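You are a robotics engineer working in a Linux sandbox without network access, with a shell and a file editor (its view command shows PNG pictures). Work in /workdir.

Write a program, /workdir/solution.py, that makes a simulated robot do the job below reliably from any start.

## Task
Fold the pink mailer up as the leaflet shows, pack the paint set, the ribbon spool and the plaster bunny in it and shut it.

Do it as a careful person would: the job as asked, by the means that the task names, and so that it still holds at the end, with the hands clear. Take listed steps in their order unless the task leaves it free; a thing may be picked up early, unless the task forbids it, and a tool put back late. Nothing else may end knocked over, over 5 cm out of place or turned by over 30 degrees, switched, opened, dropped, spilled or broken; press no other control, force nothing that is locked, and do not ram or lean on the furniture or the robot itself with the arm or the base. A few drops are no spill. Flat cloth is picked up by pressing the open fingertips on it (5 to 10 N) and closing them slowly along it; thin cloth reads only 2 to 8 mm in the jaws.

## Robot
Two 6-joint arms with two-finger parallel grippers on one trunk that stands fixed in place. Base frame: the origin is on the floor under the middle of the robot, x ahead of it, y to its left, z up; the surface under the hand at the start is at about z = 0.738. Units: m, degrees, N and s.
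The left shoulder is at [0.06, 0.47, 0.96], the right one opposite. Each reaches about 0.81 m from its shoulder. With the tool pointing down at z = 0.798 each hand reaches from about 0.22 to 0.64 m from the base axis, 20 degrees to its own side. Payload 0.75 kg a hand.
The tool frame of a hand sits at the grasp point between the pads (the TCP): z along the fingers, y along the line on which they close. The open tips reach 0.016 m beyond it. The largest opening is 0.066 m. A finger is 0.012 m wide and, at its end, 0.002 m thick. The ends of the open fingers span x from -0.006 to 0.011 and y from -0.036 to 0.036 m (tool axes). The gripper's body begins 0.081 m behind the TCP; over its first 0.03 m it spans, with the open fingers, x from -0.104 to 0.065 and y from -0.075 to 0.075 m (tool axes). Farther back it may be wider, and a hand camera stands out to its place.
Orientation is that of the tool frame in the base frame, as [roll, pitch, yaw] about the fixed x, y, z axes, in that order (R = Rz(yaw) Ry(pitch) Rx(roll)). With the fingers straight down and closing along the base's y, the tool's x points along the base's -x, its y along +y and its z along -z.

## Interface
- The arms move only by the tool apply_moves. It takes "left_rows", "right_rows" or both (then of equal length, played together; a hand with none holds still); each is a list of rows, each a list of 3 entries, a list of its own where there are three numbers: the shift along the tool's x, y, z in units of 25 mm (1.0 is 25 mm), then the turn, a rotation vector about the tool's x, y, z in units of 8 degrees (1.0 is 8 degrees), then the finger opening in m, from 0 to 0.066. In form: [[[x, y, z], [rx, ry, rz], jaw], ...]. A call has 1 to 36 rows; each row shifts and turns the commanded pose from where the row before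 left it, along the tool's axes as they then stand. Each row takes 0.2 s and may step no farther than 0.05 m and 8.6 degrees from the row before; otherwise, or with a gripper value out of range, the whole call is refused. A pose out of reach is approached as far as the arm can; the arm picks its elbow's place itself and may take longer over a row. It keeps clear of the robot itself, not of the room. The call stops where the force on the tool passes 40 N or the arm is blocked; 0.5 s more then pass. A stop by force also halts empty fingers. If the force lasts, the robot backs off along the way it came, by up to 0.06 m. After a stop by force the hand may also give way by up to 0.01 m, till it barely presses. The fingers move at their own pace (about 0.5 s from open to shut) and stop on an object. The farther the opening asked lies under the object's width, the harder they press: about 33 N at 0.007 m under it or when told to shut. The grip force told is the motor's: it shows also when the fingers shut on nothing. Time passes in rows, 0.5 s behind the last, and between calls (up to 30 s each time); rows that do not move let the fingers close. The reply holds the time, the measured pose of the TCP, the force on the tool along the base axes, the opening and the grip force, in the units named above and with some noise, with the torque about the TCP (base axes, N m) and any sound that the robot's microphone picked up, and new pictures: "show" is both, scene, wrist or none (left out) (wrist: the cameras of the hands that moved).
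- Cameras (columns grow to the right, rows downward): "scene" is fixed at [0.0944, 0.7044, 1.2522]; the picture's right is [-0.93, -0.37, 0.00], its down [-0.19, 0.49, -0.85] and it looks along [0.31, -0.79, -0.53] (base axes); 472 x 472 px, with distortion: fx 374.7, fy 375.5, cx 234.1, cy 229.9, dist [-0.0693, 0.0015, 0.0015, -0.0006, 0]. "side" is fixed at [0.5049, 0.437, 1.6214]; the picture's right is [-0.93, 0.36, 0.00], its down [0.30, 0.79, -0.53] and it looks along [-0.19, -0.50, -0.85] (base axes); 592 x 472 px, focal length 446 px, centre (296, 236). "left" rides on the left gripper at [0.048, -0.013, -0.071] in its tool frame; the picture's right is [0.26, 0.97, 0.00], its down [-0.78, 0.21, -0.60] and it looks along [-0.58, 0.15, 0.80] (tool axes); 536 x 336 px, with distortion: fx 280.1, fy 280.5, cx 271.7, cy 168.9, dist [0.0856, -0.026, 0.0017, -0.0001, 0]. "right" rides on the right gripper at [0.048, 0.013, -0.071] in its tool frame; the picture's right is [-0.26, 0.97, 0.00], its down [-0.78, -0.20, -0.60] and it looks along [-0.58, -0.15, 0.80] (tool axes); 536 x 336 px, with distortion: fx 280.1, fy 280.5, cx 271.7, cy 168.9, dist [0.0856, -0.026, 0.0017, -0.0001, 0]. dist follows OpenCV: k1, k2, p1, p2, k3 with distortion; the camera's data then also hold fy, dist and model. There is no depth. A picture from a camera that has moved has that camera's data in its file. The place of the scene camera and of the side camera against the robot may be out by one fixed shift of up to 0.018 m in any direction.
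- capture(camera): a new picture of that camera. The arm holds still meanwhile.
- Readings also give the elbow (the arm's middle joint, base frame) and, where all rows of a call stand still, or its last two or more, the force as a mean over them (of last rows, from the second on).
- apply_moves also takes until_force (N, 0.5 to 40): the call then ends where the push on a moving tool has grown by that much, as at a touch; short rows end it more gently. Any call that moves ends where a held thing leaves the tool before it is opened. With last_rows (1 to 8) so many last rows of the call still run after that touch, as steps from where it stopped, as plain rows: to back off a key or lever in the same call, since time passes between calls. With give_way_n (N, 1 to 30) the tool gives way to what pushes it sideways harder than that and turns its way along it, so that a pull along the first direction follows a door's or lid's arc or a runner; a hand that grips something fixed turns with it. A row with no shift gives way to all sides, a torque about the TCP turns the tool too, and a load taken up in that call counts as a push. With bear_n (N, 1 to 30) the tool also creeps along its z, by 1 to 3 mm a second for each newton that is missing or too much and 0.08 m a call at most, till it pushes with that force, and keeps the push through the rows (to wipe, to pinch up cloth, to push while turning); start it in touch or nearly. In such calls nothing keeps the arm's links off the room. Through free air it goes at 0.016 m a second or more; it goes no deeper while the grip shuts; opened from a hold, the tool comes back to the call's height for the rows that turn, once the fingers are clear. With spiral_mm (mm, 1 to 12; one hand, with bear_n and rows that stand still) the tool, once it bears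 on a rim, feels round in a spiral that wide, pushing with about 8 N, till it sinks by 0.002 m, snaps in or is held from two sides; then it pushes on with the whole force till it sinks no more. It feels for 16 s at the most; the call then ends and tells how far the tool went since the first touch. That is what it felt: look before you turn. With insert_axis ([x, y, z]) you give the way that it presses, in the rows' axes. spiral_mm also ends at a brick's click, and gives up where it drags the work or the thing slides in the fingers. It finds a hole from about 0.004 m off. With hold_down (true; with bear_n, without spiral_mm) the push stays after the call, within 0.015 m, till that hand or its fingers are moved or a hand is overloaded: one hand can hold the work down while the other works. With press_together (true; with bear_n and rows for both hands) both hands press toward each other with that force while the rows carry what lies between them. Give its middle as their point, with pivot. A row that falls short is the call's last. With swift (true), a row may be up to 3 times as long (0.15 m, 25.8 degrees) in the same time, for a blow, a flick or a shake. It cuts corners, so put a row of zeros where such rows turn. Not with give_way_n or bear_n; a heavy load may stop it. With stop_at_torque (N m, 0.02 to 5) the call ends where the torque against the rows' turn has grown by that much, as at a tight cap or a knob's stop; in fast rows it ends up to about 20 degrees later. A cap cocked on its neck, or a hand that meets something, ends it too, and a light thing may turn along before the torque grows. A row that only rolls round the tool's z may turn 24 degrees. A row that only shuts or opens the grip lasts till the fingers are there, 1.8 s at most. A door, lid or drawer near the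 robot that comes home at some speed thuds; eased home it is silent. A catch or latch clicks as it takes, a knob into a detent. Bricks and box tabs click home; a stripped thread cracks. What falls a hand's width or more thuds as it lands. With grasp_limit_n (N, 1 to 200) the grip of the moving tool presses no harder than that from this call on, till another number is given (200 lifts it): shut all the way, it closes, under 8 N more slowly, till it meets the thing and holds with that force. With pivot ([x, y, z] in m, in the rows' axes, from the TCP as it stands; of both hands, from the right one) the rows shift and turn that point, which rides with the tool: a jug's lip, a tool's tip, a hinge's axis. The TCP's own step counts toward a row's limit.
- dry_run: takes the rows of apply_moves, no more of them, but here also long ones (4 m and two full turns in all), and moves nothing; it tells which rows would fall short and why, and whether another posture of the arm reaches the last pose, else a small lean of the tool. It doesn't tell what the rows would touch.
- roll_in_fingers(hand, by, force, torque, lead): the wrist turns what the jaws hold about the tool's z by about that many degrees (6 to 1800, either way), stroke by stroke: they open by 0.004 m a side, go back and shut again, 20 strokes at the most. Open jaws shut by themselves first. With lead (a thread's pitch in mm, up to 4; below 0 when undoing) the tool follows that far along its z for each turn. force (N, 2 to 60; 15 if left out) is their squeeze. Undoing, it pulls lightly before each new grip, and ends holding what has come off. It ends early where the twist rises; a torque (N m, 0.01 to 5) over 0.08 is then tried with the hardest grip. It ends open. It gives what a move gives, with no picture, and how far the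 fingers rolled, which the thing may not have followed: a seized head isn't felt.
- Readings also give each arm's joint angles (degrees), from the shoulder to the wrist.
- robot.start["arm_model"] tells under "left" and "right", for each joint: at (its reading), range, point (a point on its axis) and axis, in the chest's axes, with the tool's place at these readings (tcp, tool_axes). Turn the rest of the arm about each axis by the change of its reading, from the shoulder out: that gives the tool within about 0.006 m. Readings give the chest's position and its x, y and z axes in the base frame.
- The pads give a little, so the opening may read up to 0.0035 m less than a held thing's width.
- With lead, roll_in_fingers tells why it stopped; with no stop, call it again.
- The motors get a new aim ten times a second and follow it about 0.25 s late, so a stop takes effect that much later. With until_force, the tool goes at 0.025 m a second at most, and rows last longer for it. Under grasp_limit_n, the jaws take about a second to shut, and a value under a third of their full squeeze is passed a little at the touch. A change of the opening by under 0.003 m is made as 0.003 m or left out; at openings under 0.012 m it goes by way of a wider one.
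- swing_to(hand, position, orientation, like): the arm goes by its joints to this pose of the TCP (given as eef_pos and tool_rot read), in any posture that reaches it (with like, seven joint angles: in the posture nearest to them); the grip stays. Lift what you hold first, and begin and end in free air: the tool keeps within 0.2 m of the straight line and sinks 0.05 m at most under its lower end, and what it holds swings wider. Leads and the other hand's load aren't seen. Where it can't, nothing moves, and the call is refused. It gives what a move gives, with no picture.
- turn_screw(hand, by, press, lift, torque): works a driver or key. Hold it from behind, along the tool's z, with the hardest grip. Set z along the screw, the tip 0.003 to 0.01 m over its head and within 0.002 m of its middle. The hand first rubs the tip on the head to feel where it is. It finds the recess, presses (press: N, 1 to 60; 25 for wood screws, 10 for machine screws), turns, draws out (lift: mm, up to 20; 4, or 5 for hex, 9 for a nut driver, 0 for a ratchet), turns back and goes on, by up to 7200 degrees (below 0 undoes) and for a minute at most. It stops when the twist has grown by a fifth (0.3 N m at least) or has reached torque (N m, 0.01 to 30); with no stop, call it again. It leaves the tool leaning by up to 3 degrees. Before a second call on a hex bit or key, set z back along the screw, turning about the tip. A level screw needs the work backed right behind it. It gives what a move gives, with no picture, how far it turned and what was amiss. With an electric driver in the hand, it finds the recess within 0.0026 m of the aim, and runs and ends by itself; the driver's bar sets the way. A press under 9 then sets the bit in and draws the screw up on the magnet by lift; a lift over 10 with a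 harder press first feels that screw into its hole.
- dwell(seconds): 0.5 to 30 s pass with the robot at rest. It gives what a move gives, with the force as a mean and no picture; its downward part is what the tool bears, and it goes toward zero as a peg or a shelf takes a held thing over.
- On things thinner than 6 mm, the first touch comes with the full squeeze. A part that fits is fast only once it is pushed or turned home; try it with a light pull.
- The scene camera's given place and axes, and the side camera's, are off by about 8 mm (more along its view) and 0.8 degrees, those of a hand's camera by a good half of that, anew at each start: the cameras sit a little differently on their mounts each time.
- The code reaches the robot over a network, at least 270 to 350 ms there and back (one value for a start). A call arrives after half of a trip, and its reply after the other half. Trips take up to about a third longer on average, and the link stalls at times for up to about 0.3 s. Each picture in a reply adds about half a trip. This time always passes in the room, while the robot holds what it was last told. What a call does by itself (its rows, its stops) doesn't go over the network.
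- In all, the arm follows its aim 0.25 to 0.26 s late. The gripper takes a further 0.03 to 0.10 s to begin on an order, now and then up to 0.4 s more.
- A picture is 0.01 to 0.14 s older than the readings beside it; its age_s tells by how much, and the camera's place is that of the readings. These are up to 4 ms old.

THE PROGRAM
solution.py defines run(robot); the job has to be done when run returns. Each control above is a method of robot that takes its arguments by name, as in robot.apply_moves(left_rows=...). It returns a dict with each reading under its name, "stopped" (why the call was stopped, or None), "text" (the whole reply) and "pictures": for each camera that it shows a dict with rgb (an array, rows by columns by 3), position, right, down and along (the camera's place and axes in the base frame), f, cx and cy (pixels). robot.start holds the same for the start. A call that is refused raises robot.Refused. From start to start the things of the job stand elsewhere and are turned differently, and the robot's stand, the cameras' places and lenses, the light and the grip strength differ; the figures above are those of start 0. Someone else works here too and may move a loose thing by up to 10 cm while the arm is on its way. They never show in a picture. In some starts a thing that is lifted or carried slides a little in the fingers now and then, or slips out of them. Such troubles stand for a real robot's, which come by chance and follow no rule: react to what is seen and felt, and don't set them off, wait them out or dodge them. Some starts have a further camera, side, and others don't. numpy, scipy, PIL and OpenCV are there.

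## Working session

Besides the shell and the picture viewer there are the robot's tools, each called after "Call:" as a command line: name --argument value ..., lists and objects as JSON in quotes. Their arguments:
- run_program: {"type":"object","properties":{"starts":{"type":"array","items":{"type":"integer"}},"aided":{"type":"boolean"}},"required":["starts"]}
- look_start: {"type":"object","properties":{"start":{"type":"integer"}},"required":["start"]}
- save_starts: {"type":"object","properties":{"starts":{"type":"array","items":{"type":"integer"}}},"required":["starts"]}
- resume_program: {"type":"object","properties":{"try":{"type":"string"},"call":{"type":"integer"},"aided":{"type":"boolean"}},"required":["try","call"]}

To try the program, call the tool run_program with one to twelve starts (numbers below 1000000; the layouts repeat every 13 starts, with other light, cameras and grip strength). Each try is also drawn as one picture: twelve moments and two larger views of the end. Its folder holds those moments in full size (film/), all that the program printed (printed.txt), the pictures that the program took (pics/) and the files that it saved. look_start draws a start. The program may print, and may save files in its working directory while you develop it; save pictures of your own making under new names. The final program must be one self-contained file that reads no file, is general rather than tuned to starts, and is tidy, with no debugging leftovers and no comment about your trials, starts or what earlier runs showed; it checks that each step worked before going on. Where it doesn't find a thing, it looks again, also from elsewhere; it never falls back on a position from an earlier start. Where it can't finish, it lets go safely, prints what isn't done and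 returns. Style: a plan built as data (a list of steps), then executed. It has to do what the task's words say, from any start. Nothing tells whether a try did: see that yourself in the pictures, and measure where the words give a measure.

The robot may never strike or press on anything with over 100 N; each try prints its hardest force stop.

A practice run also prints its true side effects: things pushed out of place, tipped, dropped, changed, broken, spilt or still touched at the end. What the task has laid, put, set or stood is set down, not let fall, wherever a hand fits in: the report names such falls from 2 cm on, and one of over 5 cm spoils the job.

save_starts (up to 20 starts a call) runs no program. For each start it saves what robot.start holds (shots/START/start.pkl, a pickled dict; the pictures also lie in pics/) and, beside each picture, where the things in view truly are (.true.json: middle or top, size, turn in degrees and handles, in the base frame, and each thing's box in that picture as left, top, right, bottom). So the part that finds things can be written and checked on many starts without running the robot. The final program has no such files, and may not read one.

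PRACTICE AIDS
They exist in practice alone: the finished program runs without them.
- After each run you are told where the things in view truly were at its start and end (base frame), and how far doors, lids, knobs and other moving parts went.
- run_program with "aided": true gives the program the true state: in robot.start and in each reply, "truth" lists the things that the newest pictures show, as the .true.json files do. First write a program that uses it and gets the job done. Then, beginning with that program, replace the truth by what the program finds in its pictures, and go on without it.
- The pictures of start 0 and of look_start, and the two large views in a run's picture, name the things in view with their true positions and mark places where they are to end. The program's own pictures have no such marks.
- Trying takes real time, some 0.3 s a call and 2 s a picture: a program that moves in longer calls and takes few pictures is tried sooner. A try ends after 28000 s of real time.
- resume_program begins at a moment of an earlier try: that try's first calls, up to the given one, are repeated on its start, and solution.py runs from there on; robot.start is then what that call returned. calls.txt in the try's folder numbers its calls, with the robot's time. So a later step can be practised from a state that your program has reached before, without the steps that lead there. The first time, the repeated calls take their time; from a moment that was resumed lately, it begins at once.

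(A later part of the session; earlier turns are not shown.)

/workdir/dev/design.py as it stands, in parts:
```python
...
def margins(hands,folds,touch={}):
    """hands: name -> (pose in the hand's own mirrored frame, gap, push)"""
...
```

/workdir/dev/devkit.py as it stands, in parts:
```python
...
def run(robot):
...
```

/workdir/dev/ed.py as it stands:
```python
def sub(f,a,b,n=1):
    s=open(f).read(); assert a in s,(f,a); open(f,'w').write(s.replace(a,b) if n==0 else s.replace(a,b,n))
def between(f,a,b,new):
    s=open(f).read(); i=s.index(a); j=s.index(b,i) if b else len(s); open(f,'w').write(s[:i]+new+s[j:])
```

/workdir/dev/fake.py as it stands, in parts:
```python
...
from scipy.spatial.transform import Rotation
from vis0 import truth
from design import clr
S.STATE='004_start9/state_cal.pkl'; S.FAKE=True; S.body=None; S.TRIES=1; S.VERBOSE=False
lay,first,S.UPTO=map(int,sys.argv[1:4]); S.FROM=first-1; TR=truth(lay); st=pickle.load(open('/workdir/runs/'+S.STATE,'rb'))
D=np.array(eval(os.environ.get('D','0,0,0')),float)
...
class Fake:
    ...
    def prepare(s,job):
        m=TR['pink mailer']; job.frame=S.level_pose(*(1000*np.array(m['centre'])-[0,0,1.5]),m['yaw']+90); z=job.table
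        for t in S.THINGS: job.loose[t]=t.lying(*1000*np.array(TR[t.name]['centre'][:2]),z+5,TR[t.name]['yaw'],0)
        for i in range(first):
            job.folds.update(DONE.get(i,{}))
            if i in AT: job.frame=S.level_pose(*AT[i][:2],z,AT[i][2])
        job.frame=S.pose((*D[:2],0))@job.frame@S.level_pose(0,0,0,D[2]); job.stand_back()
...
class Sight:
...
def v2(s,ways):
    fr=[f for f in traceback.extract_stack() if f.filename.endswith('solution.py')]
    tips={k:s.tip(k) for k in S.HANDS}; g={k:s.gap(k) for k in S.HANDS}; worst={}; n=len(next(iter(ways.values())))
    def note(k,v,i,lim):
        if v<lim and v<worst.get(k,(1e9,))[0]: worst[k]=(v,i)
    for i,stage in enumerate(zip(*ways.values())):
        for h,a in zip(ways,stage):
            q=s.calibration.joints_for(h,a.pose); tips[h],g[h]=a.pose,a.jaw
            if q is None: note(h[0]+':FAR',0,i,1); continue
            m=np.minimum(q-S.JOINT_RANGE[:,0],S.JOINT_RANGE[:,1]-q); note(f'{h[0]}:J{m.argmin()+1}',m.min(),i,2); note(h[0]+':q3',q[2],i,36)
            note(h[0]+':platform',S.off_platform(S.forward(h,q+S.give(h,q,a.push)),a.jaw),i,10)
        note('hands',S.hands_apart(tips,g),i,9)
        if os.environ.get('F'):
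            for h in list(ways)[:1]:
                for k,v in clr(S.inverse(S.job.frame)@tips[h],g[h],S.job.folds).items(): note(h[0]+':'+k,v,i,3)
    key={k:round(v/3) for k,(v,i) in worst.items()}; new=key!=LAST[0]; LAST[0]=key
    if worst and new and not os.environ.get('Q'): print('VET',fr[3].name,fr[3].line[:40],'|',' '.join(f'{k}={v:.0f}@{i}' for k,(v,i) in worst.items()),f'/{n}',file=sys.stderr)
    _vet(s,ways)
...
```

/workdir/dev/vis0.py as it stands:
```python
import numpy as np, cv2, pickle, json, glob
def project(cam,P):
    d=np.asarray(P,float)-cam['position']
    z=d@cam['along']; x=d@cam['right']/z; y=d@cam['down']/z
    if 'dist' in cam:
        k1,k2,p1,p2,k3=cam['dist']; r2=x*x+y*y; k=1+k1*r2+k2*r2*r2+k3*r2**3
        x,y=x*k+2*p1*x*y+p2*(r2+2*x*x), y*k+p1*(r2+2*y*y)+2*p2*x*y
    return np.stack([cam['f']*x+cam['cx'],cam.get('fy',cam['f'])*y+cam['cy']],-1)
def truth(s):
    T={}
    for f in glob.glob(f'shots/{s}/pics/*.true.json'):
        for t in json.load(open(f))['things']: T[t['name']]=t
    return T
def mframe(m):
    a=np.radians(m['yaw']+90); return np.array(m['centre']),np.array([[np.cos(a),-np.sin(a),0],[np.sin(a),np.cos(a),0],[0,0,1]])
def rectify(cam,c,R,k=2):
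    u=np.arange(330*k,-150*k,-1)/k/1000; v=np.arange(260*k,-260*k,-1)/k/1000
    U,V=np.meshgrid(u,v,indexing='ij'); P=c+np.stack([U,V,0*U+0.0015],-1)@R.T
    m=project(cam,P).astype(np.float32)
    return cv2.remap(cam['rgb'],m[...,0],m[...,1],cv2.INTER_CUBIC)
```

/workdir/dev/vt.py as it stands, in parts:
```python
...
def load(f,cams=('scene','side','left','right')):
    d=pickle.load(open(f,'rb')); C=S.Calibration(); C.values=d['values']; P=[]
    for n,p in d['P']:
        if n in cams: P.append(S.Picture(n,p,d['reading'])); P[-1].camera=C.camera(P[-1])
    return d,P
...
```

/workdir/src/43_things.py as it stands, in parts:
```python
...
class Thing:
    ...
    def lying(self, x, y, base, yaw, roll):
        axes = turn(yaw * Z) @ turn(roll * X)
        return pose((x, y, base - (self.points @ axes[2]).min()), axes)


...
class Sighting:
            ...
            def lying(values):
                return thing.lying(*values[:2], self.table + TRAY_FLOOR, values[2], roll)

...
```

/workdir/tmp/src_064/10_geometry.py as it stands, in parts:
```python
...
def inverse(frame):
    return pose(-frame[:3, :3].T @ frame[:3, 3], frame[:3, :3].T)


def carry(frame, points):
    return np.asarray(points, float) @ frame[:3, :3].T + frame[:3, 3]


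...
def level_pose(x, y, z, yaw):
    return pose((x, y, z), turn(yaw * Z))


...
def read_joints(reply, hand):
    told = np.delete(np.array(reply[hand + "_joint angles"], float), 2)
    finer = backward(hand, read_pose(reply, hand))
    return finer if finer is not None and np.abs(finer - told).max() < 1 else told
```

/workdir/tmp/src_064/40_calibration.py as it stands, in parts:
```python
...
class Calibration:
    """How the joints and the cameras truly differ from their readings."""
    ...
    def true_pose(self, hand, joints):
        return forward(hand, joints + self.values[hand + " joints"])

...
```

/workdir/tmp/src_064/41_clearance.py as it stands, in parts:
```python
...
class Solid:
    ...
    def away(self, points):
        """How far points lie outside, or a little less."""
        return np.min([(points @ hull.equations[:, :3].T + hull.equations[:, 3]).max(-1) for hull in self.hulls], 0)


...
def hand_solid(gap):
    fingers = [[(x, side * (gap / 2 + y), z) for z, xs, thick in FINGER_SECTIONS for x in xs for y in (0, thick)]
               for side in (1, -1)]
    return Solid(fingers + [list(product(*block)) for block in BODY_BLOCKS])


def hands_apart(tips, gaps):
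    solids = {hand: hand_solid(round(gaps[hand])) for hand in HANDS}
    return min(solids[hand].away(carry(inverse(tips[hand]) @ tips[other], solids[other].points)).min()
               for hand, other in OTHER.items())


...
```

```bash
cd /workdir && cp -r src tmp/src_065 && ./outs 065 170 | grep -v -E '^( [1-9]|1[0-6])@.* ok ' | grep -v -E 'sound|click|^Trying|^real|left the tool' | grep -v -E '^   locate' | sed 's/TROUBLE/T/; s/run>do>perform>//;s/do>perform>//; s/perform>//' | cut -c1-160
```

```text
## 065_start0
   T 691 pack>stow>bring_nearer the hand cannot get at the paint set @333,26,21 FW89 L-58
   T 702 pack>stow>bring_nearer the hand cannot get at the paint set 
   T 714 pack>stow>bring_nearer the hand cannot get at the paint set 
   T 727 pack>stow>bring_nearer the hand cannot get at the paint set 
17@727 pack the paint set FAIL q92 (337,23,21)  e:t 74e4 e:t 73e4 e:t 74e5 e:t 75e4 | 
## 065_start1
   T 710 pack>stow>bring_nearer the hand cannot get at the paint set @328,18,23 FW89 L-60
   T 721 pack>stow>bring_nearer the hand cannot get at the paint set 
   T 733 pack>stow>bring_nearer the hand cannot get at the paint set 
   T 746 pack>stow>bring_nearer the hand cannot get at the paint set 
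17@746 pack the paint set FAIL q87 (332,20,23)  e:t 78e3 e:t 77e3 e:t 78e3 e:t 77e3 | 
## 065_start10
   ! 107 stopped in row 1 (right hand): the force on the tool passed its limit at 40 N (the readings are from after the stop)
   T 107 lift_back_wall>grip>follow>follow>move>send stopped in row 1 (right hand): the force on the tool passed  @321,104,24 LBE81 RBE1 RFE1 RLW1
   T 290 raise_front_wall>follow>follow>move>vet an arm cannot follow its path @401,40,-9 BW78 LFE79 LLW0 RBE-25
   T 341 raise_front_wall>follow>follow>move>vet an arm cannot follow its path @401,38,-7 LBE-10 LFE80
   T 394 raise_front_wall>follow>follow>move>vet an arm cannot follow its path @400,37,-6
   T 445 raise_front_wall>follow>follow>move>vet an arm cannot follow its path @400,37,-7
 5@445 stand the front wall u FAIL q91 (397,35,-6) LFE88 | 
## 065_start11
   T 715 pack>stow>transfer>take the fingers met something on their way down to the paint set @343,26,20 FW89 L-60
   T 736 pack>stow>transfer>take the fingers met something on their way down to the paint set 
   T 759 pack>stow>transfer>take the fingers met something on their way down to the paint set 
   T 782 pack>stow>transfer>take the fingers met something on their way down to the paint set 
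17@782 pack the paint set FAIL q85 (338,22,19)  e:t 74e1 t:t 77e1 e:t 73e1 t:t 77e1 e:t 73e2 t:t 77e2 e:t 76e2 t:t 77e2 | 
## 065_start12
17@744 pack the paint set ok q92 (334,19,24)  e:t 75e2 t:t 79e3 c:t 72e2 | @333,15,24 FW89 L-60 PS(5,-41,14;0,t0)
   T 761 pack>stow>transfer>take the fingers missed the ribbon spool 
18@812 pack the ribbon spool ok q96 (334,19,24)  e:sp65e3 t:sp73e2 e:sp74e3 t:sp73e2 c:t 71e1 c:sp72e0 | RS(-4,45,14;49,t0)
19@853 pack the plaster bunny ok q95 (334,19,25)  e:bu58e2 t:bu70e2 c:t 74e2 c:sp72e1 c:bu72e1 | TF77 PS(4,-45,14;-1,t0) RS(-7,49,14;48,t0) PB(20,1,32;-4,t0)
20@899 raise the lid ok q95 (365,55,13) L11 | @364,51,13 FW90 LIW93 L8 PS(4,-46,14;-2,t0) RS(-11,54,14;51,t0) PB(19,3,32;-3,t0)
   T 923 _run_code><module>>check the lid is folded by 101 degrees @367,55,13 BW91 FW89 LLW89 L91 RLW89 TF88 PS(2,-47,14;-2,t0) RS(-14,57,14;50,t0) P
   T 931 shut_lid>approach>travel>travel>move>vet an arm cannot follow its path 
   T 939 shut_lid>approach>travel>travel>move>vet an arm cannot follow its path 
   T 947 shut_lid>approach>travel>travel>move>vet an arm cannot follow its path 
21@947 shut the lid FAIL q96 (368,60,13) L95 TF82 | 
## 065_start2
   T 718 pack>stow>bring_nearer the hand cannot get at the paint set @324,24,24 FW89 L-58
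   T 729 pack>stow>bring_nearer the hand cannot get at the paint set 
   T 740 pack>stow>bring_nearer the hand cannot get at the paint set 
   T 753 pack>stow>bring_nearer the hand cannot get at the paint set 
17@753 pack the paint set FAIL q94 (327,25,24)  e:t 74e4 e:t 73e3 e:t 76e4 e:t 78e4 | 
## 065_start3
17@732 pack the paint set ok q92 (338,17,21)  e:t 75e2 t:t 75e2 c:t 76e2 | @339,19,20 FW89 L-59 PS(1,-43,14;1,t0)
18@775 pack the ribbon spool ok q95 (337,17,21)  e:sp66e2 t:sp64e2 c:t 76e2 c:sp76e2 | @338,18,21 PS(2,-43,14;1,t0) RS(-5,46,14;68,t0)
   T 809 pack>stow>transfer>put something is in the way of setting it down PB(18,-0,118;2,t1)
   T 838 pack>stow>bring_nearer the hand cannot get at the plaster bunny 
   T 860 pack>stow>planned>examine the plaster bunny is not where it seemed to be 
   T 896 pack>stow>bring_nearer the hand cannot get at the plaster bunny 
19@896 pack the plaster bunny FAIL q95 (337,17,21)  f:bu54e3 f:bu58e422 f:bu32e333 e:bu0e427 f:bu51e4 f:bu53e419 f:bu42e326 e:bu21e387 f:bu49e2 f:bu53e421 f:bu3
## 065_start4
17@743 pack the paint set ok q90 (338,20,23)  e:t 75e1 t:t 75e0 c:t 74e1 | @336,22,23 FW89 L-58 PS(4,-43,14;0,t0)
18@788 pack the ribbon spool ok q90 (339,21,23)  e:sp70e2 t:sp72e1 c:t 74e1 c:sp70e1 | @337,22,23 PS(3,-42,14;0,t0) RS(-4,43,14;-26,t0)
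19@832 pack the plaster bunny ok q90 (339,21,23)  e:bu73e4 t:bu65e4 c:t 68e2 c:sp58e2 c:bu73e1 | PS(4,-43,14;0,t0) RS(-5,44,14;-26,t0) PB(18,1,32;0,t0)
20@878 raise the lid ok q88 (366,59,12) L9 | @364,61,12 L7 RLW87 PS(3,-44,14;0,t0) RS(-7,44,14;-25,t0) PB(18,0,32;1,t0)
21@902 shut the lid ok q94 (366,60,13) L91 TF85 | @364,62,14 BW91 LLW89 L91 RLW89 TF88 PS(1,-46,14;0,t0) RS(-7,46,14;-26,t0) PB(17,-0,32;1,t0)
## 065_start5
   T 693 pack>stow>bring_nearer the hand cannot get at the paint set @341,21,21 FW89 L-61
   T 704 pack>stow>bring_nearer the hand cannot get at the paint set 
   T 716 pack>stow>bring_nearer the hand cannot get at the paint set 
   T 729 pack>stow>bring_nearer the hand cannot get at the paint set 
17@729 pack the paint set FAIL q94 (338,23,21)  e:t 75e2 e:t 74e2 e:t 74e3 e:t 74e3 | 
## 065_start6
   T 704 pack>stow>bring_nearer the hand cannot get at the paint set @336,25,20 L-58
   T 715 pack>stow>bring_nearer the hand cannot get at the paint set 
   T 726 pack>stow>bring_nearer the hand cannot get at the paint set 
   T 737 pack>stow>bring_nearer the hand cannot get at the paint set 
17@737 pack the paint set FAIL q94 (339,24,20)  e:t 74e2 e:t 76e2 e:t 75e2 e:t 75e2 | 
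## 065_start7
   T 546 roll_side_wall>lock_tabs>follow>follow>move>vet an arm cannot follow its path @385,-34,2 LBE90 LFE90 LIW120 LOW90
   T 547 recover>loosen>move>vet an arm cannot follow its path @384,-28,2 LIW112 LOW89
   T 548 recover>draw_back>move>vet an arm cannot follow its path @385,-42,3 LBE88 LFE88 LIW74 LOW52 L-58
17@773 pack the paint set ok q92 (336,22,22)  e:t 75e0 t:t 79e0 c:t 58e4 | @338,19,22 FW89 L-60 PS(7,-42,14;-1,t0)
18@815 pack the ribbon spool ok q94 (336,22,22)  e:sp75e0 t:sp67e1 c:t 73e2 c:sp66e2 | RS(-2,47,14;9,t0)
19@856 pack the plaster bunny ok q94 (336,22,22)  e:bu68e3 t:bu74e1 c:t 75e2 c:sp66e2 c:bu74e5 | TF75 PS(6,-44,14;-1,t0) PB(24,0,34;-2,t0)
20@901 raise the lid ok q87 (366,66,13) L10 | @369,63,13 BW91 L8 PS(4,-44,14;0,t0) RS(-5,47,14;10,t0) PB(22,1,34;-1,t0)
21@925 shut the lid ok q93 (374,70,12) L89 TF87 | @376,68,12 LLW89 L91 RLW89 TF88 PS(2,-47,14;-1,t0) RS(-7,49,14;10,t0) PB(19,-0,34;-2,t0)
## 065_start8
   T 697 pack>stow>bring_nearer the hand cannot get at the paint set @333,21,19 L-60
   T 708 pack>stow>bring_nearer the hand cannot get at the paint set 
   T 720 pack>stow>bring_nearer the hand cannot get at the paint set 
   T 733 pack>stow>bring_nearer the hand cannot get at the paint set 
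17@733 pack the paint set FAIL q93 (339,24,20)  e:t 73e2 e:t 74e2 e:t 73e1 e:t 76e1 | 
```

```bash
cd /workdir && ./outs 065 120 | grep -E '^##|^   locate|left the tool' | sed 's/   locate//; s/stopped in row//; s/the thing held has left the tool.*/LT/' | tr '\n' ';' | sed 's/;##/\n/g' | cut -c1-520; cat dev/lg.py
```

```text
## 065_start0; 674 moved 2 q [97]  RWT65/86; 679 moved 4 q [96]  RWT64/86; 689 moved 6 q [92]  RWT61/86; 700 moved 0 q [92]  RWT59/86; 711 moved 0 q [92]  RWT58/86; 724 moved 0 q [92]  RWT57/86
 065_start1; 708 moved 2 q [92]  RWT64/86; 719 moved 0 q [92]  RWT63/86; 730 moved 0 q [92]  RWT62/86; 743 moved 0 q [93]  RWT62/86
 065_start10; 120 moved 11 q [99] ; 351 moved 3 q [95]  LFE74/52; 356 moved 1 q [92]  LFE74/52; 363 moved 0 q [91]  LFE74/52
 065_start11
 065_start12; 923 moved 6 q [98]  L101/91; 931 moved 0 q [98]  L102/91; 939 moved 0 q [99]  L102/91 TF79/88; 947 moved 0 q [98]  LLW78/89
 065_start2; 689 moved 1 q [96]  RWT66/86; 696 moved 6 q [96]  RWT65/86; 701 moved 7 q [94]  RWT65/86; 706 moved 2 q [96]  RWT64/86; 716 moved 7 q [96]  RWT64/86; 727 moved 0 q [95]  RWT64/86; 737 moved 0 q [95]  RWT63/86; 750 moved 0 q [95]  RWT63/86
 065_start3; 387 moved 4 q [94]  LBE94/87; 393 moved 0 q [93]  LBE95/87; 400 moved 1 q [93]  LBE95/87; 405 moved 1 q [95]  LBE95/87; 432 moved 1 q [95]  LBE95/87; 438 moved 0 q [92]  LBE95/87; 445 moved 1 q [94]  LBE95/87; 479 moved 5 q [95]  LBE95/87; 485 moved 1 q [95]  LBE95/87; 492 moved 2 q [98]  LBE95/87; 497 moved 0 q [98]  LBE95/87; 527 moved 1 q [95]  LBE95/87; 534 moved 1 q [96]  LBE95/87
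 065_start4; 850 moved 2 q [90]  RBE68/90
 065_start5; 578 moved 1 q [96]  RWT66/86; 599 moved 2 q [97]  RWT65/86; 604 moved 1 q [97]  RWT65/86; 611 moved 0 q [97]  RWT65/86; 630 moved 1 q [96]  RWT64/86; 635 moved 1 q [96]  RWT64/86; 644 moved 1 q [97]  RWT64/86; 663 moved 0 q [96]  RWT63/86; 669 moved 1 q [96]  RWT62/86; 676 moved 1 q [98]  RWT62/86; 681 moved 5 q [94]  RWT61/86; 691 moved 5 q [95]  RWT60/86; 702 moved 0 q [96]  RWT59/86; 713 moved 0 q [95]  RWT58/86; 726 moved 0 q [95]  RWT58/86
 065_start6; 687 moved 2 q [96]  RWT66/86; 692 moved 4 q [96]  RWT66/86; 702 moved 3 q [95]  RWT66/86; 713 moved 0 q [95]  RWT65/86; 724 moved 0 q [95]  RWT65/86; 735 moved 0 q [94]  RWT65/86
 065_start7; 925 moved 8 q [98] 
 065_start8; 637 moved 1 q [95]  RWT67/88; 642 moved 0 q [96]  RWT67/88; 648 moved 0 q [97]  RWT68/88; 667 moved 0 q [95]  RWT67/88; 673 moved 1 q [96]  RWT66/88; 680 moved 1 q [98]  RWT64/88; 685 moved 4 q [93]  RWT63/88; 695 moved 2 q [95]  RWT63/88; 706 moved 0 q [95]  RWT63/88; 717 moved 0 q [95]  RWT62/88; 730 moved 0 q [94]  RWT62/88;
"""lg.py run state from to hand: tip in true mailer frame per call"""
import pickle,numpy as np,sys
sys.path.insert(0,'/workdir')
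import solution as S
run,state,a,b,h=sys.argv[1:6]
L=pickle.load(open(f'/workdir/runs/{run}/log.pkl','rb')); st=pickle.load(open('/workdir/runs/'+state,'rb'))
C=S.Calibration(); C.values=st['values']; T=dict(st['T']); old={}
for l in L:
    r=l['rep']
    for t in r.get('truth',[]): T[t['name'].replace('pink mailer ','')]=t
    if int(a)<=l['n']<=int(b) and l['call']!='capture':
        m=T['pink mailer']; B=st['OFF']@S.level_pose(*(1000*np.array(m['centre'])-[0,0,1.5]),m['yaw']+90); B[2,3]=st['B'][2,3]
        tip,aim=(S.mirrored(h,S.inverse(B)@C.true_pose(h,q)) for q in (S.read_joints(r,h),l['arms'][h][0])); g=1000*r[h+'_finger_gap']
        now={''.join(w[0] for w in k.split()).upper():round(t['now']) for k,t in T.items() if 'now' in t}; now['z']=m['centre'][2]
        print(l['n'],'tip',tip[:3,3],'e',(tip-aim)[:3,3],'g',round(g,1),'fingers',S.carry(tip,[(0,g/2,0),(0,-g/2,0)])[:,1:].ravel(),r[h+'_contact_force'],{k:v for k,v in now.items() if old and old.get(k)!=v}); old=now
```

```bash
cd /workdir && cat > dev/tb.py <<'E'
"""tb.py run: true folds of the handled creases after each step, per start"""
import sys,pickle,glob,re
K={3:['back wall'],4:['back wall','lid'],5:['front wall'],6:['left back ear'],7:['left front ear'],8:['right back ear'],9:['right front ear'],10:['right outer wall','right inner wall'],12:['left outer wall','left inner wall'],14:['tuck flap'],15:['left lid wing'],16:['right lid wing'],20:['lid'],21:['lid']}
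print('    ',*[f'{k:>{4*len(v)-1}}' for k,v in K.items()])
for d in sorted(glob.glob(f'/workdir/runs/{sys.argv[1]}_*'),key=lambda d:int(d.split('start')[1])):
    o=[];n=[]
    for k,names in K.items():
        try: s=pickle.load(open(f'{d}/state_{k}.pkl','rb'))
        except: o+=['   ']*len(names); continue
        o+=[f"{s['T'][n]['now'] if n in s['T'] else s['job']['folds'][n]:3.0f}" for n in names]
        if k in (4,16): n.append(s['n'])
    print(f"{d.split('start')[1]:>4}",*o,n)
E
python3 dev/tb.py 065; cat > /tmp/m.py <<'E'
import pickle,numpy as np,glob
for d in sorted(glob.glob('/workdir/runs/065_*')):
    L=pickle.load(open(d+'/log.pkl','rb')); last={}
    for e in L:
        for t in e['rep'].get('truth',[]):
            if t['name'] in('plaster bunny','paint set','ribbon spool','packing tray'):
                c=1000*np.array(t['centre'])
                if t['name'] in last and np.linalg.norm(c-last[t['name']][0])>1.9 and not {'pack','raise_lid','shut_lid'}&set(e['where']) and e['n']<700: print(d[-7:],t['name'],last[t['name']][1],e['n'],last[t['name']][0],c,e['where'][-5:])
                last[t['name']]=c,e['n']
E
python3 /tmp/m.py
```

```text
       3       4   5   6   7   8   9      10      12  14  15  16  20  21
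   0  49  80 -55  88  87  86  83  86  32  35  32  35  78  86  88         [153, 661]
   1  49  80 -57  87  87  85  85  86  32  34  32  34  77  86  86         [156, 675]
   2  48  80 -57  87  87  84  86  84  32  37  32  35  78  84  87         [153, 683]
   3  49  80 -58  87  87  86  87  86  31  39  33  40  78  86  86         [156, 661]
   4  49  79 -56  87  87  88  84  86  33  32  32  35  78  86  88   7  91 [153, 671]
   5  49  80 -56  87  87  87  85  86  33  38  32  35  78  86  88         [155, 663]
   6  49  80 -55  87  88  87  84  85  33  20  33  36  77  85  88         [158, 674]
   7  49  81 -56  89  88  88  82  84  32  34  32  34  77  87  88   8  91 [158, 703]
   8  48  81 -56  87  88  87  84  86  30  41  33  39  78  85  87         [158, 667]
  10  48  80 -58  -0                                                     [221]
  11  49  80 -55  88  87  87  85  85  31  32  32  30  78  85  86         [157, 675]
  12  49  81 -56  87  87  88  85  84  33  38  33  38  78  85  87   8  91 [158, 667]
_start5 plaster bunny 645 646 [ 555. -223.  765.] [ 557. -222.  765.] ['fold_wing', 'follow', 'follow', 'move', 'send']
```

```bash
cd /workdir && cat > /tmp/m.py <<'E'
import pickle,numpy as np,glob,sys
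sys.path.insert(0,'/workdir'); import solution as S
def show(d,a,b,h,names):
    L=pickle.load(open(f'/workdir/runs/{d}/log.pkl','rb')); st=pickle.load(open(f'/workdir/runs/{d}/state_2.pkl','rb')); C=S.Calibration(); C.values=st['values']
    for e in L:
        if a<=e['n']<=b and e['call']!='capture':
            r=e['rep']; T=C.true_pose(h,S.read_joints(r,h)); A=C.true_pose(h,e['arms'][h][0])
            print(e['n'],[w for w in e['where'] if w not in('follow','move','send')][-1],T[:3,3],'e',(T-A)[:3,3],'g',round(1000*r[h+'_finger_gap']),r[h+'_contact_force'],*[(1000*np.array(t['centre'])).round().astype(int) for t in r.get('truth',[]) if t['name'] in names])
    print(T[:3,:3].round(2).tolist(),st['B'][2,3],st['OFF'][:3,3])
if __name__=='__main__': show(sys.argv[1],int(sys.argv[2]),int(sys.argv[3]),sys.argv[4],sys.argv[5:])
E
cp /tmp/m.py dev/tr.py; python3 dev/tr.py 065_start11 702 717 right 'plaster bunny'; python3 dev/tr.py 065_start3 803 810 right 'plaster bunny'; python3 dev/tr.py 065_start12 756 762 right 'ribbon spool'; python3 dev/tr.py 065_start5 645 647 right 'plaster bunny';python3 dev/tr.py 065_start10 100 108 right
```

```text
704 travel [ 417.6 -358.5  846.1] e [-1.3  1.8 -3.7] g 64 [-7.4, -3.5, 0.5] [ 368 -300  768]
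706 travel [ 411.6 -372.2  837.2] e [-1.7  1.3 -2.1] g 64 [8.2, 2.8, -2.4] [ 368 -300  768]
708 take [ 425.4 -347.1  810.3] e [-2.8 -0.2 -4. ] g 56 [-7.4, -4.0, 2.1] [ 391 -319  768]
709 lower [ 426.  -346.5  804.1] e [-3.2  0.3 -3.2] g 56 [-1.4, 0.4, 2.9] [ 391 -319  768]
710 lower [ 426.1 -346.6  795.4] e [-4.   0.3 -4.9] g 56 [0.6, 0.9, 3.0] [ 391 -319  768]
711 lower [ 426.  -347.3  788. ] e [-5.  -0.3 -5.3] g 56 [-3.2, 0.0, 2.8] [ 391 -319  768]
712 lower [ 426.1 -347.   780.5] e [-5.8 -0.1 -5.8] g 56 [-6.5, -2.3, 2.0] [ 391 -319  768]
713 lower [ 431.8 -346.4  777.9] e [-1.   0.4 -1.4] g 56 [-5.8, -1.6, 7.2] [ 395 -319  770]
714 lower [ 436.8 -348.   777. ] e [ 5.1 -1.   4.8] g 55 [2.7, -1.2, 12.4] [ 399 -321  772]
715 lower [ 438.3 -348.8  777.4] e [ 1.5 -0.8  0.4] g 56 [8.5, 2.7, -0.7] [ 400 -321  773]
716 loosen [ 437.9 -348.9  777.1] e [ 1.1 -0.9  0.1] g 56 [6.7, 1.8, -1.3] [ 391 -320  768]
717 loosen [ 438.6 -349.9  775.8] e [ 0.6 -1.  -1.3] g 66 [8.1, 2.2, -3.8] [ 391 -320  768]
[[-0.51, -0.86, 0.05], [-0.86, 0.51, 0.01], [-0.03, -0.04, -1.0]] 733.6311415363281 [-4.4 -2.6  0.1]
803 travel [352.6  22.4 846.8] e [-2.4 -1.3 -4.2] g 35 [-8.7, -16.6, -1.0] [355  24 868]
804 lower [352.3  21.5 834.6] e [-3.5 -2.7 -9.4] g 35 [-8.1, -13.6, -0.6] [355  23 855]
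805 lower [354.7  25.  831.9] e [-2.1 -0.1 -5.1] g 35 [-7.8, -12.8, 0.7] [357  26 853]
806 lower [354.6  24.7 825.2] e [-2.3  0.1 -4.8] g 35 [1.3, 2.9, 3.1] [357  26 846]
807 lower [354.1  24.  818.5] e [-2.9 -0.2 -4.5] g 35 [1.2, 3.1, 2.9] [356  25 840]
808 lower [353.5  23.4 813.4] e [-0.6 -0.6 -5.1] g 35 [9.1, 12.9, -1.0] [356  24 834]
809 put [352.7  22.3 841.6] e [-2.2 -1.4 -9.4] g 35 [0.2, -1.1, -6.0] [355  24 863]
810 travel [ 355.1 -360.9  780.7] e [ 0.2  1.6 -2.3] g 35 [1.7, 2.6, 2.7] [ 359 -361  804]
[[1.0, -0.04, 0.01], [-0.04, -1.0, 0.0], [0.01, -0.0, -1.0]] 744.9924109633708 [ 0.2 -1.4  0.5]
756 lower [ 357.6 -309.   773.8] e [-0.  -1.6  2.6] g 66 [1.7, -1.2, 3.3] [ 405 -296  755]
757 lower [ 357.5 -308.8  767.6] e [-0.1 -1.5  3.5] g 66 [1.6, -0.4, 2.5] [ 405 -296  755]
758 lower [ 357.5 -308.5  760.6] e [-0.1 -1.2  3.5] g 66 [0.7, 0.1, 3.5] [ 405 -296  755]
759 lower [ 356.9 -309.2  752.8] e [-0.6 -1.8  2.7] g 66 [0.3, -0.3, 3.2] [ 405 -296  755]
760 lower [ 356.7 -308.   750. ] e [-1.  -0.7  2.6] g 66 [-6.2, -1.3, 2.9] [ 405 -296  755]
761 take [ 358.8 -307.7  749.3] e [ 1.  -0.4  1.9] g 0 [-2.8, -2.8, 2.0] [ 405 -296  755]
762 loosen [ 358.8 -307.7  749.3] e [ 1.  -0.4  1.9] g 0 [-2.4, -1.1, 3.2] [ 405 -296  755]
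[[-0.9, 0.44, 0.0], [0.44, 0.9, -0.0], [-0.0, 0.0, -1.0]] 740.715438032639 [ 1.5 -0.4  1.2]
645 travel [ 484.  -140.8  836.6] e [ 1.3  1.6 -1.9] g 50 [-8.0, -2.2, 4.6] [ 555 -223  765]
646 fold_wing [ 475.5 -101.1  832.2] e [-0.3  2.  -2.5] g 50 [-7.4, -5.0, 5.0] [ 557 -222  765]
647 grip [ 476.3 -100.9  832.3] e [ 0.5  2.2 -2.4] g 2 [-7.5, -3.9, 5.2] [ 557 -222  765]
[[-0.85, -0.49, -0.17], [-0.2, 0.0, 0.98], [-0.48, 0.87, -0.1]] 730.8087392508503 [-2.3 -0.5  0.3]
101 hold_down [284.8  46.2 748. ] e [-0.9 -0.3 -0.5] g 66 [0.4, 1.4, 3.4]
102 hold_down [286.5  47.7 743.4] e [0.8 1.3 0.9] g 66 [-3.9, -4.8, 21.3]
107 grip [286.5  47.6 743. ] e [0.7 1.2 0.5] g 66 [0.6, -0.3, 2.2]
108 loosen [286.5  47.6 743. ] e [0. 0. 0.] g 66 [0.8, -0.5, 1.9]
[[-0.02, 1.0, -0.0], [0.77, 0.02, 0.64], [0.64, 0.01, -0.77]] 736.2986724449158 [-1.4 -2.2  1.8]
```

```bash
cd /workdir && sed -n '/^SHOULDER\|^JOINT_RANGE/,$p' src/10_geometry.py | head -75; grep -n "def joints_for" -A14 src/40_calibration.py; python3 - <<'E'
import pickle,numpy as np,sys
sys.path.insert(0,'/workdir'); import solution as S
L=pickle.load(open('runs/065_start7/log.pkl','rb'))
for e in L:
    if 541<=e['n']<=551 and e['call']!='capture':
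        r=e['rep']; print(e['n'],[w for w in e['where'] if w not in('follow','move','send')][-1],*[f"{S.read_joints(r,h).round().astype(int)} g{1000*r[h+'_finger_gap']:.0f}" for h in S.HANDS],e['arms']['right'][0][3:])
E
```

```text
SHOULDER = {hand: np.array([60.0, 470.0 * side, 960.0]) for hand, side in SIDE.items()}
UPPER_ARM, FOREARM, ELBOW_CRANK = 305.9, 300.0, 11.25
TIP_FROM_TCP = pose((2.8, 0, 16))
TIP_FROM_WRIST = np.array([2.8, 0, 215.7])
JOINT_RANGE = np.array([[-172, 172], [-100, 69], [16, 175], [-172, 172], [5, 124], [-173, 173]])


def forward(hand, joints):
    sense = -SIDE[hand]
    axes = turn(sense * joints[0] * Z)
    elbow = SHOULDER[hand] + axes @ turn((joints[1] + ELBOW_CRANK) * Y) @ Z * UPPER_ARM
    axes = axes @ turn((joints[1] + joints[2] - 90) * Y)
    wrist = elbow + axes[:, 0] * FOREARM
    axes = (axes @ turn(sense * joints[3] * X) @ turn(joints[4] * Y)
            @ turn(sense * joints[5] * X) @ turn(90 * Y))
    return pose(wrist + axes @ TIP_FROM_WRIST, axes)


def backward(hand, tip):
    """Joint angles for a pose, elbow up; None if it is too far away."""
    sense = -SIDE[hand]
    span = carry(tip, -TIP_FROM_WRIST) - SHOULDER[hand]
    reach = np.linalg.norm(span)
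    if not 100 < reach < UPPER_ARM + FOREARM:
        return None
    bearing = np.degrees(np.arctan2(span[1], span[0]))
    at_shoulder, at_wrist, from_vertical = np.degrees(np.arccos([
        (UPPER_ARM ** 2 + reach ** 2 - FOREARM ** 2) / (2 * UPPER_ARM * reach),
        (FOREARM ** 2 + reach ** 2 - UPPER_ARM ** 2) / (2 * FOREARM * reach), span[2] / reach]))
    lift, bend = from_vertical - at_shoulder - ELBOW_CRANK, at_shoulder + at_wrist + ELBOW_CRANK
    rest = (turn(bearing * Z) @ turn((lift + bend - 90) * Y)).T @ tip[:3, :3] @ turn(-90 * Y)
    roll, pitch, spin = np.degrees([np.arctan2(rest[1, 0], -rest[2, 0]),
                                    np.arccos(np.clip(rest[0, 0], -1, 1)),
                                    np.arctan2(rest[0, 1], rest[0, 2])])
    return np.array([sense * bearing, lift, bend, sense * roll, pitch, sense * spin])


def leeway(joints):
    """How far the joint that is nearest to an end of its range can still go."""
    return -np.inf if joints is None else np.minimum(joints - JOINT_RANGE[:, 0], JOINT_RANGE[:, 1] - joints).min()


def read_pose(reply, hand):
    axes = Rotation.from_euler("xyz", reply[hand + "_tool_rot"], degrees=True).as_matrix()
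    return pose(1000 * np.array(reply[hand + "_eef_pos"]), axes) @ TIP_FROM_TCP


def read_joints(reply, hand):
    told = np.delete(np.array(reply[hand + "_joint angles"], float), 2)
    finer = backward(hand, read_pose(reply, hand))
    return finer if finer is not None and np.abs(finer - told).max() < 1 else told

152:    def joints_for(self, hand, tip):
153-        joints = backward(hand, tip)
154-        return None if joints is None else joints - self.values[hand + " joints"]
155-
156-    def camera(self, picture, values=None):
157-        values, name = values or self.values, picture.name
158-        if name not in HANDS:
159-            return picture.told @ nudge(values[name], 0)
160-        return forward(name, picture.joints[name] + values[name + " joints"]) @ picture.mount @ nudge(values[name], 90)
161-
162-    def errors(self):
163-        return np.array([np.median(np.abs(m.misfit(self.blank, self.camera(m.picture)))) for m in self.matches])
164-
165-    def credible(self):
166-        sizes = [np.abs(self.values[name] / spread).max() for name, spread in self.SPREAD.items() if name != "blank"]
541 grip [47 50 64  6 67 50] g8 [ 48  28 113  53  22  85] g30 [53.5 21.7 85.8]
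542 let_go [47 50 64  6 67 50] g8 [ 45  19 117  46  26  92] g30 [46.2 26.  91.7]
543 travel [47 50 64  6 67 50] g8 [ 67  17 120 -65  40  69] g18 [-104.8   38.1   58.3]
544 travel [47 50 64  6 67 50] g8 [  75   43   93 -105   38   58] g12 [-104.8   38.1   58.3]
545 lock_tabs [47 50 64  6 67 50] g8 [  75   45   92 -106   37   59] g12 [-105.9   37.8   59.1]
546 settle [47 50 64  6 67 50] g8 [  75   45   92 -106   37   59] g12 [-105.9   37.8   59.1]
547 loosen [47 50 64  6 67 50] g22 [  75   45   92 -105   37   58] g12 [-105.9   37.8   59.1]
548 draw_back [47 46 61  7 74 50] g22 [  75   45   91 -105   38   58] g12 [-105.9   37.8   59.1]
549 draw_back [47 46 61  7 74 50] g22 [ 75  38  92 -98  36  49] g12 [-98.2  36.4  49.2]
550 travel [ 25  -1 104  14  73 -65] g66 [ 75  38  92 -98  36  49] g12 [-98.2  36.4  49.2]
551 travel [ 25  -1 104  14  73 -65] g66 [ 28  -1 104   7  71 -66] g66 [  6.5  70.5 -66.1]
```

```bash
cd /workdir && python3 - <<'E'
import sys; sys.path.insert(0,'dev')
from ed import *
sub('dev/fake.py',"S.STATE='004_start9/state_cal.pkl'","S.STATE=os.environ.get('ST',f\"{'061' if sys.argv[1]=='9' else '065'}_start{sys.argv[1]}/state_2.pkl\")")
sub('dev/fake.py',"""m=TR['pink mailer']; job.frame=S.level_pose(*(1000*np.array(m['centre'])-[0,0,1.5]),m['yaw']+90); z=job.table
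        for t in S.THINGS: job.loose[t]=t.lying(*1000*np.array(TR[t.name]['centre'][:2]),z+5,TR[t.name]['yaw'],0)""","z=job.table")
sub('dev/fake.py',"TR=truth(lay); ","")
sub('dev/fake.py',"from vis0 import truth\n","")
sub('dev/fake.py',"print('VET',fr[3].name,fr[3].line[:40],'|'","print('VET',fr[3].name,[f for f in fr if f.name not in('follow','move','travel','grip','approach')][-1].line[:48],'|'")
sub('dev/fake.py',"        note('hands',S.hands_apart(tips,g),i,9)\n","""        note('hands',S.hands_apart(tips,g),i,9)
        if fr[3].name!='pack':
            for h in ways:
                for t,w in S.job.loose.items(): note('things',S.hand_solid(round(g[h])).away(S.carry(S.inverse(tips[h])@w,t.points)).min(),i,15)
""")
E
cat > dev/margins.py <<'E'
"""margins.py first last [layouts]: least margins over the calibrations"""
import subprocess,sys,re,os,collections
from concurrent.futures import ThreadPoolExecutor
lays=sys.argv[3:] or list(map(str,range(13)))
def go(l): r=subprocess.run(['python3','/workdir/dev/fake.py',l,*sys.argv[1:3]],capture_output=True,text=True); return r
M=collections.defaultdict(dict)
for l,r in zip(lays,ThreadPoolExecutor(2).map(go,lays)):
    if 'TROUBLE' in r.stdout or 'CRASH' in r.stdout or r.returncode: print(r.stdout[:230],r.stderr[-300:] if r.returncode else '')
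    for line in r.stderr.split('\n'):
        if line.startswith('VET'):
            a,b=line[4:].rsplit('|',1)
            for k,v in re.findall(r'(\S+)=(-?\d+)@',b): M[a,k][l]=min(int(v),M[a,k].get(l,99))
for (a,k),v in M.items():
    if min(v.values())<{'q3':30,'platform':8,'hands':7,'things':13}.get(k.split(':')[-1],3): print(a,k,*[f'{x}({l})' for l,x in sorted(v.items(),key=lambda p:p[1])[:4]],len(v))
E
time python3 dev/margins.py 3 16
```

```text
layout 7 calls 286    TROUBLE 340 lock_tabs>follow>follow>move>v2>vet an arm cannot follow its path  13@340 roll the left wall in  FAIL q100 (388,-35,-0) LIW120 LOW89 LWT60 |  real 10s
 
layout 10 calls 86    TROUBLE 140 raise_front_wall>follow>follow>move>v2>vet an arm cannot follow its path   5@140 stand the front wall u FAIL q100 (404,36,-8) LFE87 |  real 4s
 
roll_side_wall other.follow(shifted(top, 8 * Z))  hands 6(0) 6(1) 6(2) 6(3) 12
roll_side_wall hand.follow(Aim(hand.tip, 20), rest=15, grasp_li  l:platform 6(11) 8(5) 8(8) 9(0) 4
fold_ear hand.follow(ear_top_grasp(end, wall, ear, 32), A  r:platform 7(2) 9(9) 2
roll_side_wall hand.follow(Aim(hand.tip, 20), rest=15, grasp_li  r:platform 4(7) 7(5) 8(9) 8(11) 5
roll_side_wall other.follow(top, Aim(top, push=force * (0.06 *   r:platform 7(7) 8(5) 2
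roll_side_wall other.follow(other.tip, shifted(other.tip, (-4,   r:platform 7(11) 8(5) 2
fold_wing hand.travel(backed(wing_grasp(wing), 40), 50)  things -4(12) 2(8) 12(5) 3
fold_wing hand.follow(wing_grasp(wing))  things 5(5) 1
fold_ear hand.travel(backed(ear_top_grasp(end, wall, ear,  things 12(12) 13(8) 2
roll_side_wall hand.follow(straddle((167, 44), (135, 76)), stra  things 11(8) 1
roll_side_wall other.follow(top, Aim(top, push=force * (0.06 *   l:platform 7(11) 9(8) 2
raise_front_wall left.follow(ear_grasp("front", 0, 90))  l:platform 2(10) 9(12) 2
real	1m23.052s
user	2m41.878s
sys	0m0.773s
```

```bash
cd /workdir && python3 - <<'E'
import sys; sys.path.insert(0,'dev')
from ed import *
sub('dev/fake.py',"AT={3:","exec(os.environ.get('X',''),S.__dict__)\nAT={3:")
sub('dev/fake.py',"a.jaw),i,10)","a.jaw),i,22)")
sub('dev/fake.py',"m.min(),i,2); note(h[0]+':q3',q[2],i,36)","m.min(),i,8); note(h[0]+':q3',q[2],i,45)")
sub('dev/fake.py',".min(),i,15)",".min(),i,25)")
sub('dev/margins.py',"""for (a,k),v in M.items():
    if min(v.values())<{'q3':30,'platform':8,'hands':7,'things':13}.get(k.split(':')[-1],3): print(""","""seen=set()
for (a,k),v in sorted(M.items(),key=lambda p:min(p[1].values())):
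    if (a.split()[0],k) in seen: continue
    seen.add((a.split()[0],k))
    if min(v.values())<{'q3':45,'platform':20,'hands':7,'things':25}.get(k.split(':')[-1],8): print(""")
E
python3 dev/margins.py 3 16 | grep -v '^ *$' | cut -c1-150 | sort; python3 dev/margins.py 20 21
```

```text
fold_ear hand.follow(*[ear_top_grasp(end, 88, ear) for ea  r:J2 7(0) 7(1) 7(2) 7(3) 12
fold_ear hand.follow(*[ear_top_grasp(end, 88, ear) for ea  r:q3 37(1) 37(3) 37(9) 37(11) 12
fold_ear hand.follow(ear_top_grasp(end, wall, ear, 32), A  r:platform 7(2) 11(1) 11(7) 12(5) 6
fold_ear hand.travel(backed(ear_top_grasp(end, wall, ear,  l:platform 16(1) 17(0) 18(6) 19(12) 8
fold_ear hand.travel(backed(ear_top_grasp(end, wall, ear,  things 12(12) 13(8) 20(5) 3
fold_wing hand.travel(backed(wing_grasp(wing), 40), 50)  things -4(12) 2(8) 12(5) 20(0) 5
layout 10 calls 86    TROUBLE 140 raise_front_wall>follow>follow>move>v2>vet an arm cannot follow its path   5@140 stand the front wall u FAIL q100 (4
layout 7 calls 286    TROUBLE 340 lock_tabs>follow>follow>move>v2>vet an arm cannot follow its path  13@340 roll the left wall in  FAIL q100 (388,-35,
lift_back_wall self.approach(shifted(tip, 18 * Z))  r:J5 7(1) 7(12) 2
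lift_back_wall self.hand.follow(*[Aim(self.pad(angle, 0, -under  l:J2 6(10) 1
lift_back_wall self.hand.follow(*[Aim(self.pad(angle, 0, -under  l:q3 38(10) 1
raise_front_wall left.follow(Aim(ear_grasp("front", wall, ear), p  r:J2 2(5) 3(0) 3(1) 3(3) 12
raise_front_wall left.follow(ear_grasp("front", 0, 90))  l:platform 2(10) 9(12) 12(1) 14(11) 11
raise_front_wall self.approach(shifted(tip, 18 * Z))  r:q3 35(3) 36(1) 36(4) 36(6) 13
raise_front_wall self.rig.move({self.name: [Aim(start, push=push)  l:J2 3(5) 4(7) 4(8) 4(10) 13
roll_side_wall hand.follow(Aim(hand.tip, 20), rest=15, grasp_li  l:platform 6(11) 8(5) 8(8) 9(0) 12
roll_side_wall hand.follow(Aim(hand.tip, 20), rest=15, grasp_li  r:platform 4(7) 7(5) 8(9) 8(11) 12
roll_side_wall hand.follow(straddle((167, 44), (135, 76)), stra  things 11(8) 1
roll_side_wall other.follow(shifted(top, 8 * Z))  hands 6(0) 6(1) 6(2) 6(3) 12
stand_back rig.travel(self.name, place, OPEN, self.job.obst  things 24(8) 1
shut_lid hand.follow(replace(corner_straddle(slope, flap,  l:J5 3(5) 3(10) 4(11) 4(12) 12
raise_lid hand.follow(*[Aim(wing_grasp(slope), push=-2.5 *  l:platform 6(5) 8(8) 8(10) 9(11) 13
shut_lid hand.follow(replace(corner_straddle(slope, flap,  l:platform 17(10) 21(8) 2
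```

```bash
cd /workdir && m(){ echo "== $1"; X="$1" python3 dev/margins.py ${@:2} | grep -v '^ *$' | sed -E 's/^([a-z_]+) (.{22}).*  ([lr]:|things|hands)/\1 \2 \3/' | cut -c1-130 | sort; }; m 'SIDE_WALL_PLACES={"left":(404,-35,0),"right":(404,45,0)}' 10 13 7 5 8 11 10 2 6 12; m 'FRONT_WALL_PLACE=(408,26,-12)' 5 5 10 12 1 5 3 0; m 'ear_grasp.__defaults__=(24,39)' 5 5 10 12 1 5 3 0;  m 'EAR_PLACE=(374,38,0)' 6 9 2 1 12 8 ; m 'SHUTTING_PLACE=(378,60,12)' 20 21 5 8 10 11;  m 'SHUTTING_PLACE=(378,50,12)' 20 21 5 8 10 11; m 'LID_PLACE=(356,75,0)' 16 16 12 8 5 0 6 10;  m 'LID_PLACE=(350,75,10)' 16 16 12 8 5 0 6 10; m 'LID_PLACE=(340,90,-8)' 16 16 12 8 5 0 6 10
```

```text
== SIDE_WALL_PLACES={"left":(404,-35,0),"right":(404,45,0)}
roll_side_wall hand.follow(Aim(hand.t r:platform 12(7) 13(5) 15(11) 15(2) 7
roll_side_wall hand.travel(start.pose things 10(8) 20(12) 2
roll_side_wall other.follow(shifted(t hands 6(7) 6(5) 6(8) 6(11) 8
roll_side_wall other.follow(top, Aim( l:platform 6(10) 14(11) 15(8) 18(5) 6
== FRONT_WALL_PLACE=(408,26,-12)
layout 0 calls 4    TROUBLE 58 raise_front_wall>bring>slide_to>move>v2>vet an arm cannot follow its path @276,-6,-18  5@58 stand t
layout 1 calls 4    TROUBLE 58 raise_front_wall>bring>slide_to>move>v2>vet an arm cannot follow its path @308,37,-15  5@58 stand t
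layout 10 calls 4    TROUBLE 58 raise_front_wall>bring>slide_to>move>v2>vet an arm cannot follow its path @318,-11,-28  5@58 stand
layout 12 calls 4    TROUBLE 58 raise_front_wall>bring>slide_to>move>v2>vet an arm cannot follow its path @322,-1,-23  5@58 stand 
layout 3 calls 4    TROUBLE 58 raise_front_wall>bring>slide_to>move>v2>vet an arm cannot follow its path @274,-3,-26  5@58 stand t
layout 5 calls 4    TROUBLE 58 raise_front_wall>bring>slide_to>move>v2>vet an arm cannot follow its path @294,76,12  5@58 stand th
raise_front_wall self.rig.move({self.na l:J2 -3(5) -2(10) -1(12) -1(1) 6
== ear_grasp.__defaults__=(24,39)
raise_front_wall left.follow(Aim(ear_gr r:J2 2(5) 3(10) 3(12) 3(1) 6
raise_front_wall left.follow(ear_grasp( l:platform 8(10) 15(12) 18(1) 21(3) 5
raise_front_wall self.approach(shifted( r:q3 35(3) 36(1) 37(10) 37(12) 6
raise_front_wall self.rig.move({self.na l:J2 3(5) 4(10) 5(12) 5(1) 6
== EAR_PLACE=(374,38,0)
fold_ear hand.follow(*[ear_top_ r:J2 5(8) 6(2) 6(1) 6(12) 4
fold_ear hand.follow(*[ear_top_ r:q3 34(1) 35(2) 35(12) 35(8) 4
fold_ear hand.travel(backed(ear r:platform 13(2) 15(1) 17(12) 3
fold_ear hand.travel(backed(ear things 11(12) 13(8) 2
== SHUTTING_PLACE=(378,60,12)
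raise_lid hand.follow(*[Aim(wing l:platform 9(11) 10(5) 10(8) 11(10) 4
shut_lid hand.follow(replace(co l:J5 3(5) 3(10) 4(11) 5(8) 4
== SHUTTING_PLACE=(378,50,12)
raise_lid hand.follow(*[Aim(wing l:platform 9(11) 10(5) 10(8) 11(10) 4
shut_lid hand.follow(replace(co l:J5 4(5) 4(10) 5(11) 6(8) 4
== LID_PLACE=(356,75,0)
fold_wing hand.follow(*map(wing_ r:FAR 0(12) 0(8) 0(5) 0(0) 6
fold_wing hand.follow(*map(wing_ r:q3 35(6) 36(0) 37(12) 37(10) 6
fold_wing hand.travel(backed(win things 3(5) 18(12) 2
layout 0 calls 6    TROUBLE 60 fold_wing>follow>follow>move>v2>vet an arm cannot follow its path @276,-6,-18 16@60 fold the lid's 
layout 10 calls 6    TROUBLE 60 fold_wing>follow>follow>move>v2>vet an arm cannot follow its path @318,-11,-28 16@60 fold the lid'
layout 12 calls 6    TROUBLE 60 fold_wing>follow>follow>move>v2>vet an arm cannot follow its path @322,-1,-23 16@60 fold the lid's
layout 5 calls 6    TROUBLE 60 fold_wing>follow>follow>move>v2>vet an arm cannot follow its path @294,76,12 16@60 fold the lid's r
layout 6 calls 6    TROUBLE 60 fold_wing>follow>follow>move>v2>vet an arm cannot follow its path @300,119,26 16@60 fold the lid's 
layout 8 calls 6    TROUBLE 60 fold_wing>follow>follow>move>v2>vet an arm cannot follow its path @320,16,-20 16@60 fold the lid's 
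== LID_PLACE=(350,75,10)
fold_wing hand.follow(*map(wing_ r:FAR 0(12) 0(8) 0(5) 0(0) 6
fold_wing hand.follow(*map(wing_ r:J2 0(5) 1(8) 1(10) 2(12) 6
fold_wing hand.follow(*map(wing_ r:q3 27(6) 29(12) 29(0) 30(10) 6
fold_wing hand.travel(backed(win things 13(5) 1
fold_wing self.follow(tip, Aim(t l:platform 17(10) 20(12) 22(8) 3
layout 0 calls 6    TROUBLE 60 fold_wing>follow>follow>move>v2>vet an arm cannot follow its path @276,-6,-18 16@60 fold the lid's 
layout 10 calls 6    TROUBLE 60 fold_wing>follow>follow>move>v2>vet an arm cannot follow its path @318,-11,-28 16@60 fold the lid'
layout 12 calls 6    TROUBLE 60 fold_wing>follow>follow>move>v2>vet an arm cannot follow its path @322,-1,-23 16@60 fold the lid's
layout 5 calls 6    TROUBLE 60 fold_wing>follow>follow>move>v2>vet an arm cannot follow its path @294,76,12 16@60 fold the lid's r
layout 6 calls 6    TROUBLE 60 fold_wing>follow>follow>move>v2>vet an arm cannot follow its path @300,119,26 16@60 fold the lid's 
layout 8 calls 6    TROUBLE 60 fold_wing>follow>follow>move>v2>vet an arm cannot follow its path @320,16,-20 16@60 fold the lid's 
== LID_PLACE=(340,90,-8)
fold_wing hand.follow(*map(wing_ r:FAR 0(12) 0(8) 0(5) 0(0) 6
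fold_wing hand.follow(*map(wing_ r:q3 38(6) 39(0) 40(12) 40(8) 6
fold_wing self.follow(tip, Aim(t l:platform 5(10) 10(12) 12(8) 13(6) 6
layout 0 calls 6    TROUBLE 60 fold_wing>follow>follow>move>v2>vet an arm cannot follow its path @276,-6,-18 16@60 fold the lid's 
layout 10 calls 6    TROUBLE 60 fold_wing>follow>follow>move>v2>vet an arm cannot follow its path @318,-11,-28 16@60 fold the lid'
layout 12 calls 6    TROUBLE 60 fold_wing>follow>follow>move>v2>vet an arm cannot follow its path @322,-1,-23 16@60 fold the lid's
layout 5 calls 6    TROUBLE 60 fold_wing>follow>follow>move>v2>vet an arm cannot follow its path @294,76,12 16@60 fold the lid's r
layout 6 calls 6    TROUBLE 60 fold_wing>follow>follow>move>v2>vet an arm cannot follow its path @300,119,26 16@60 fold the lid's 
layout 8 calls 6    TROUBLE 60 fold_wing>follow>follow>move>v2>vet an arm cannot follow its path @320,16,-20 16@60 fold the lid's 
```

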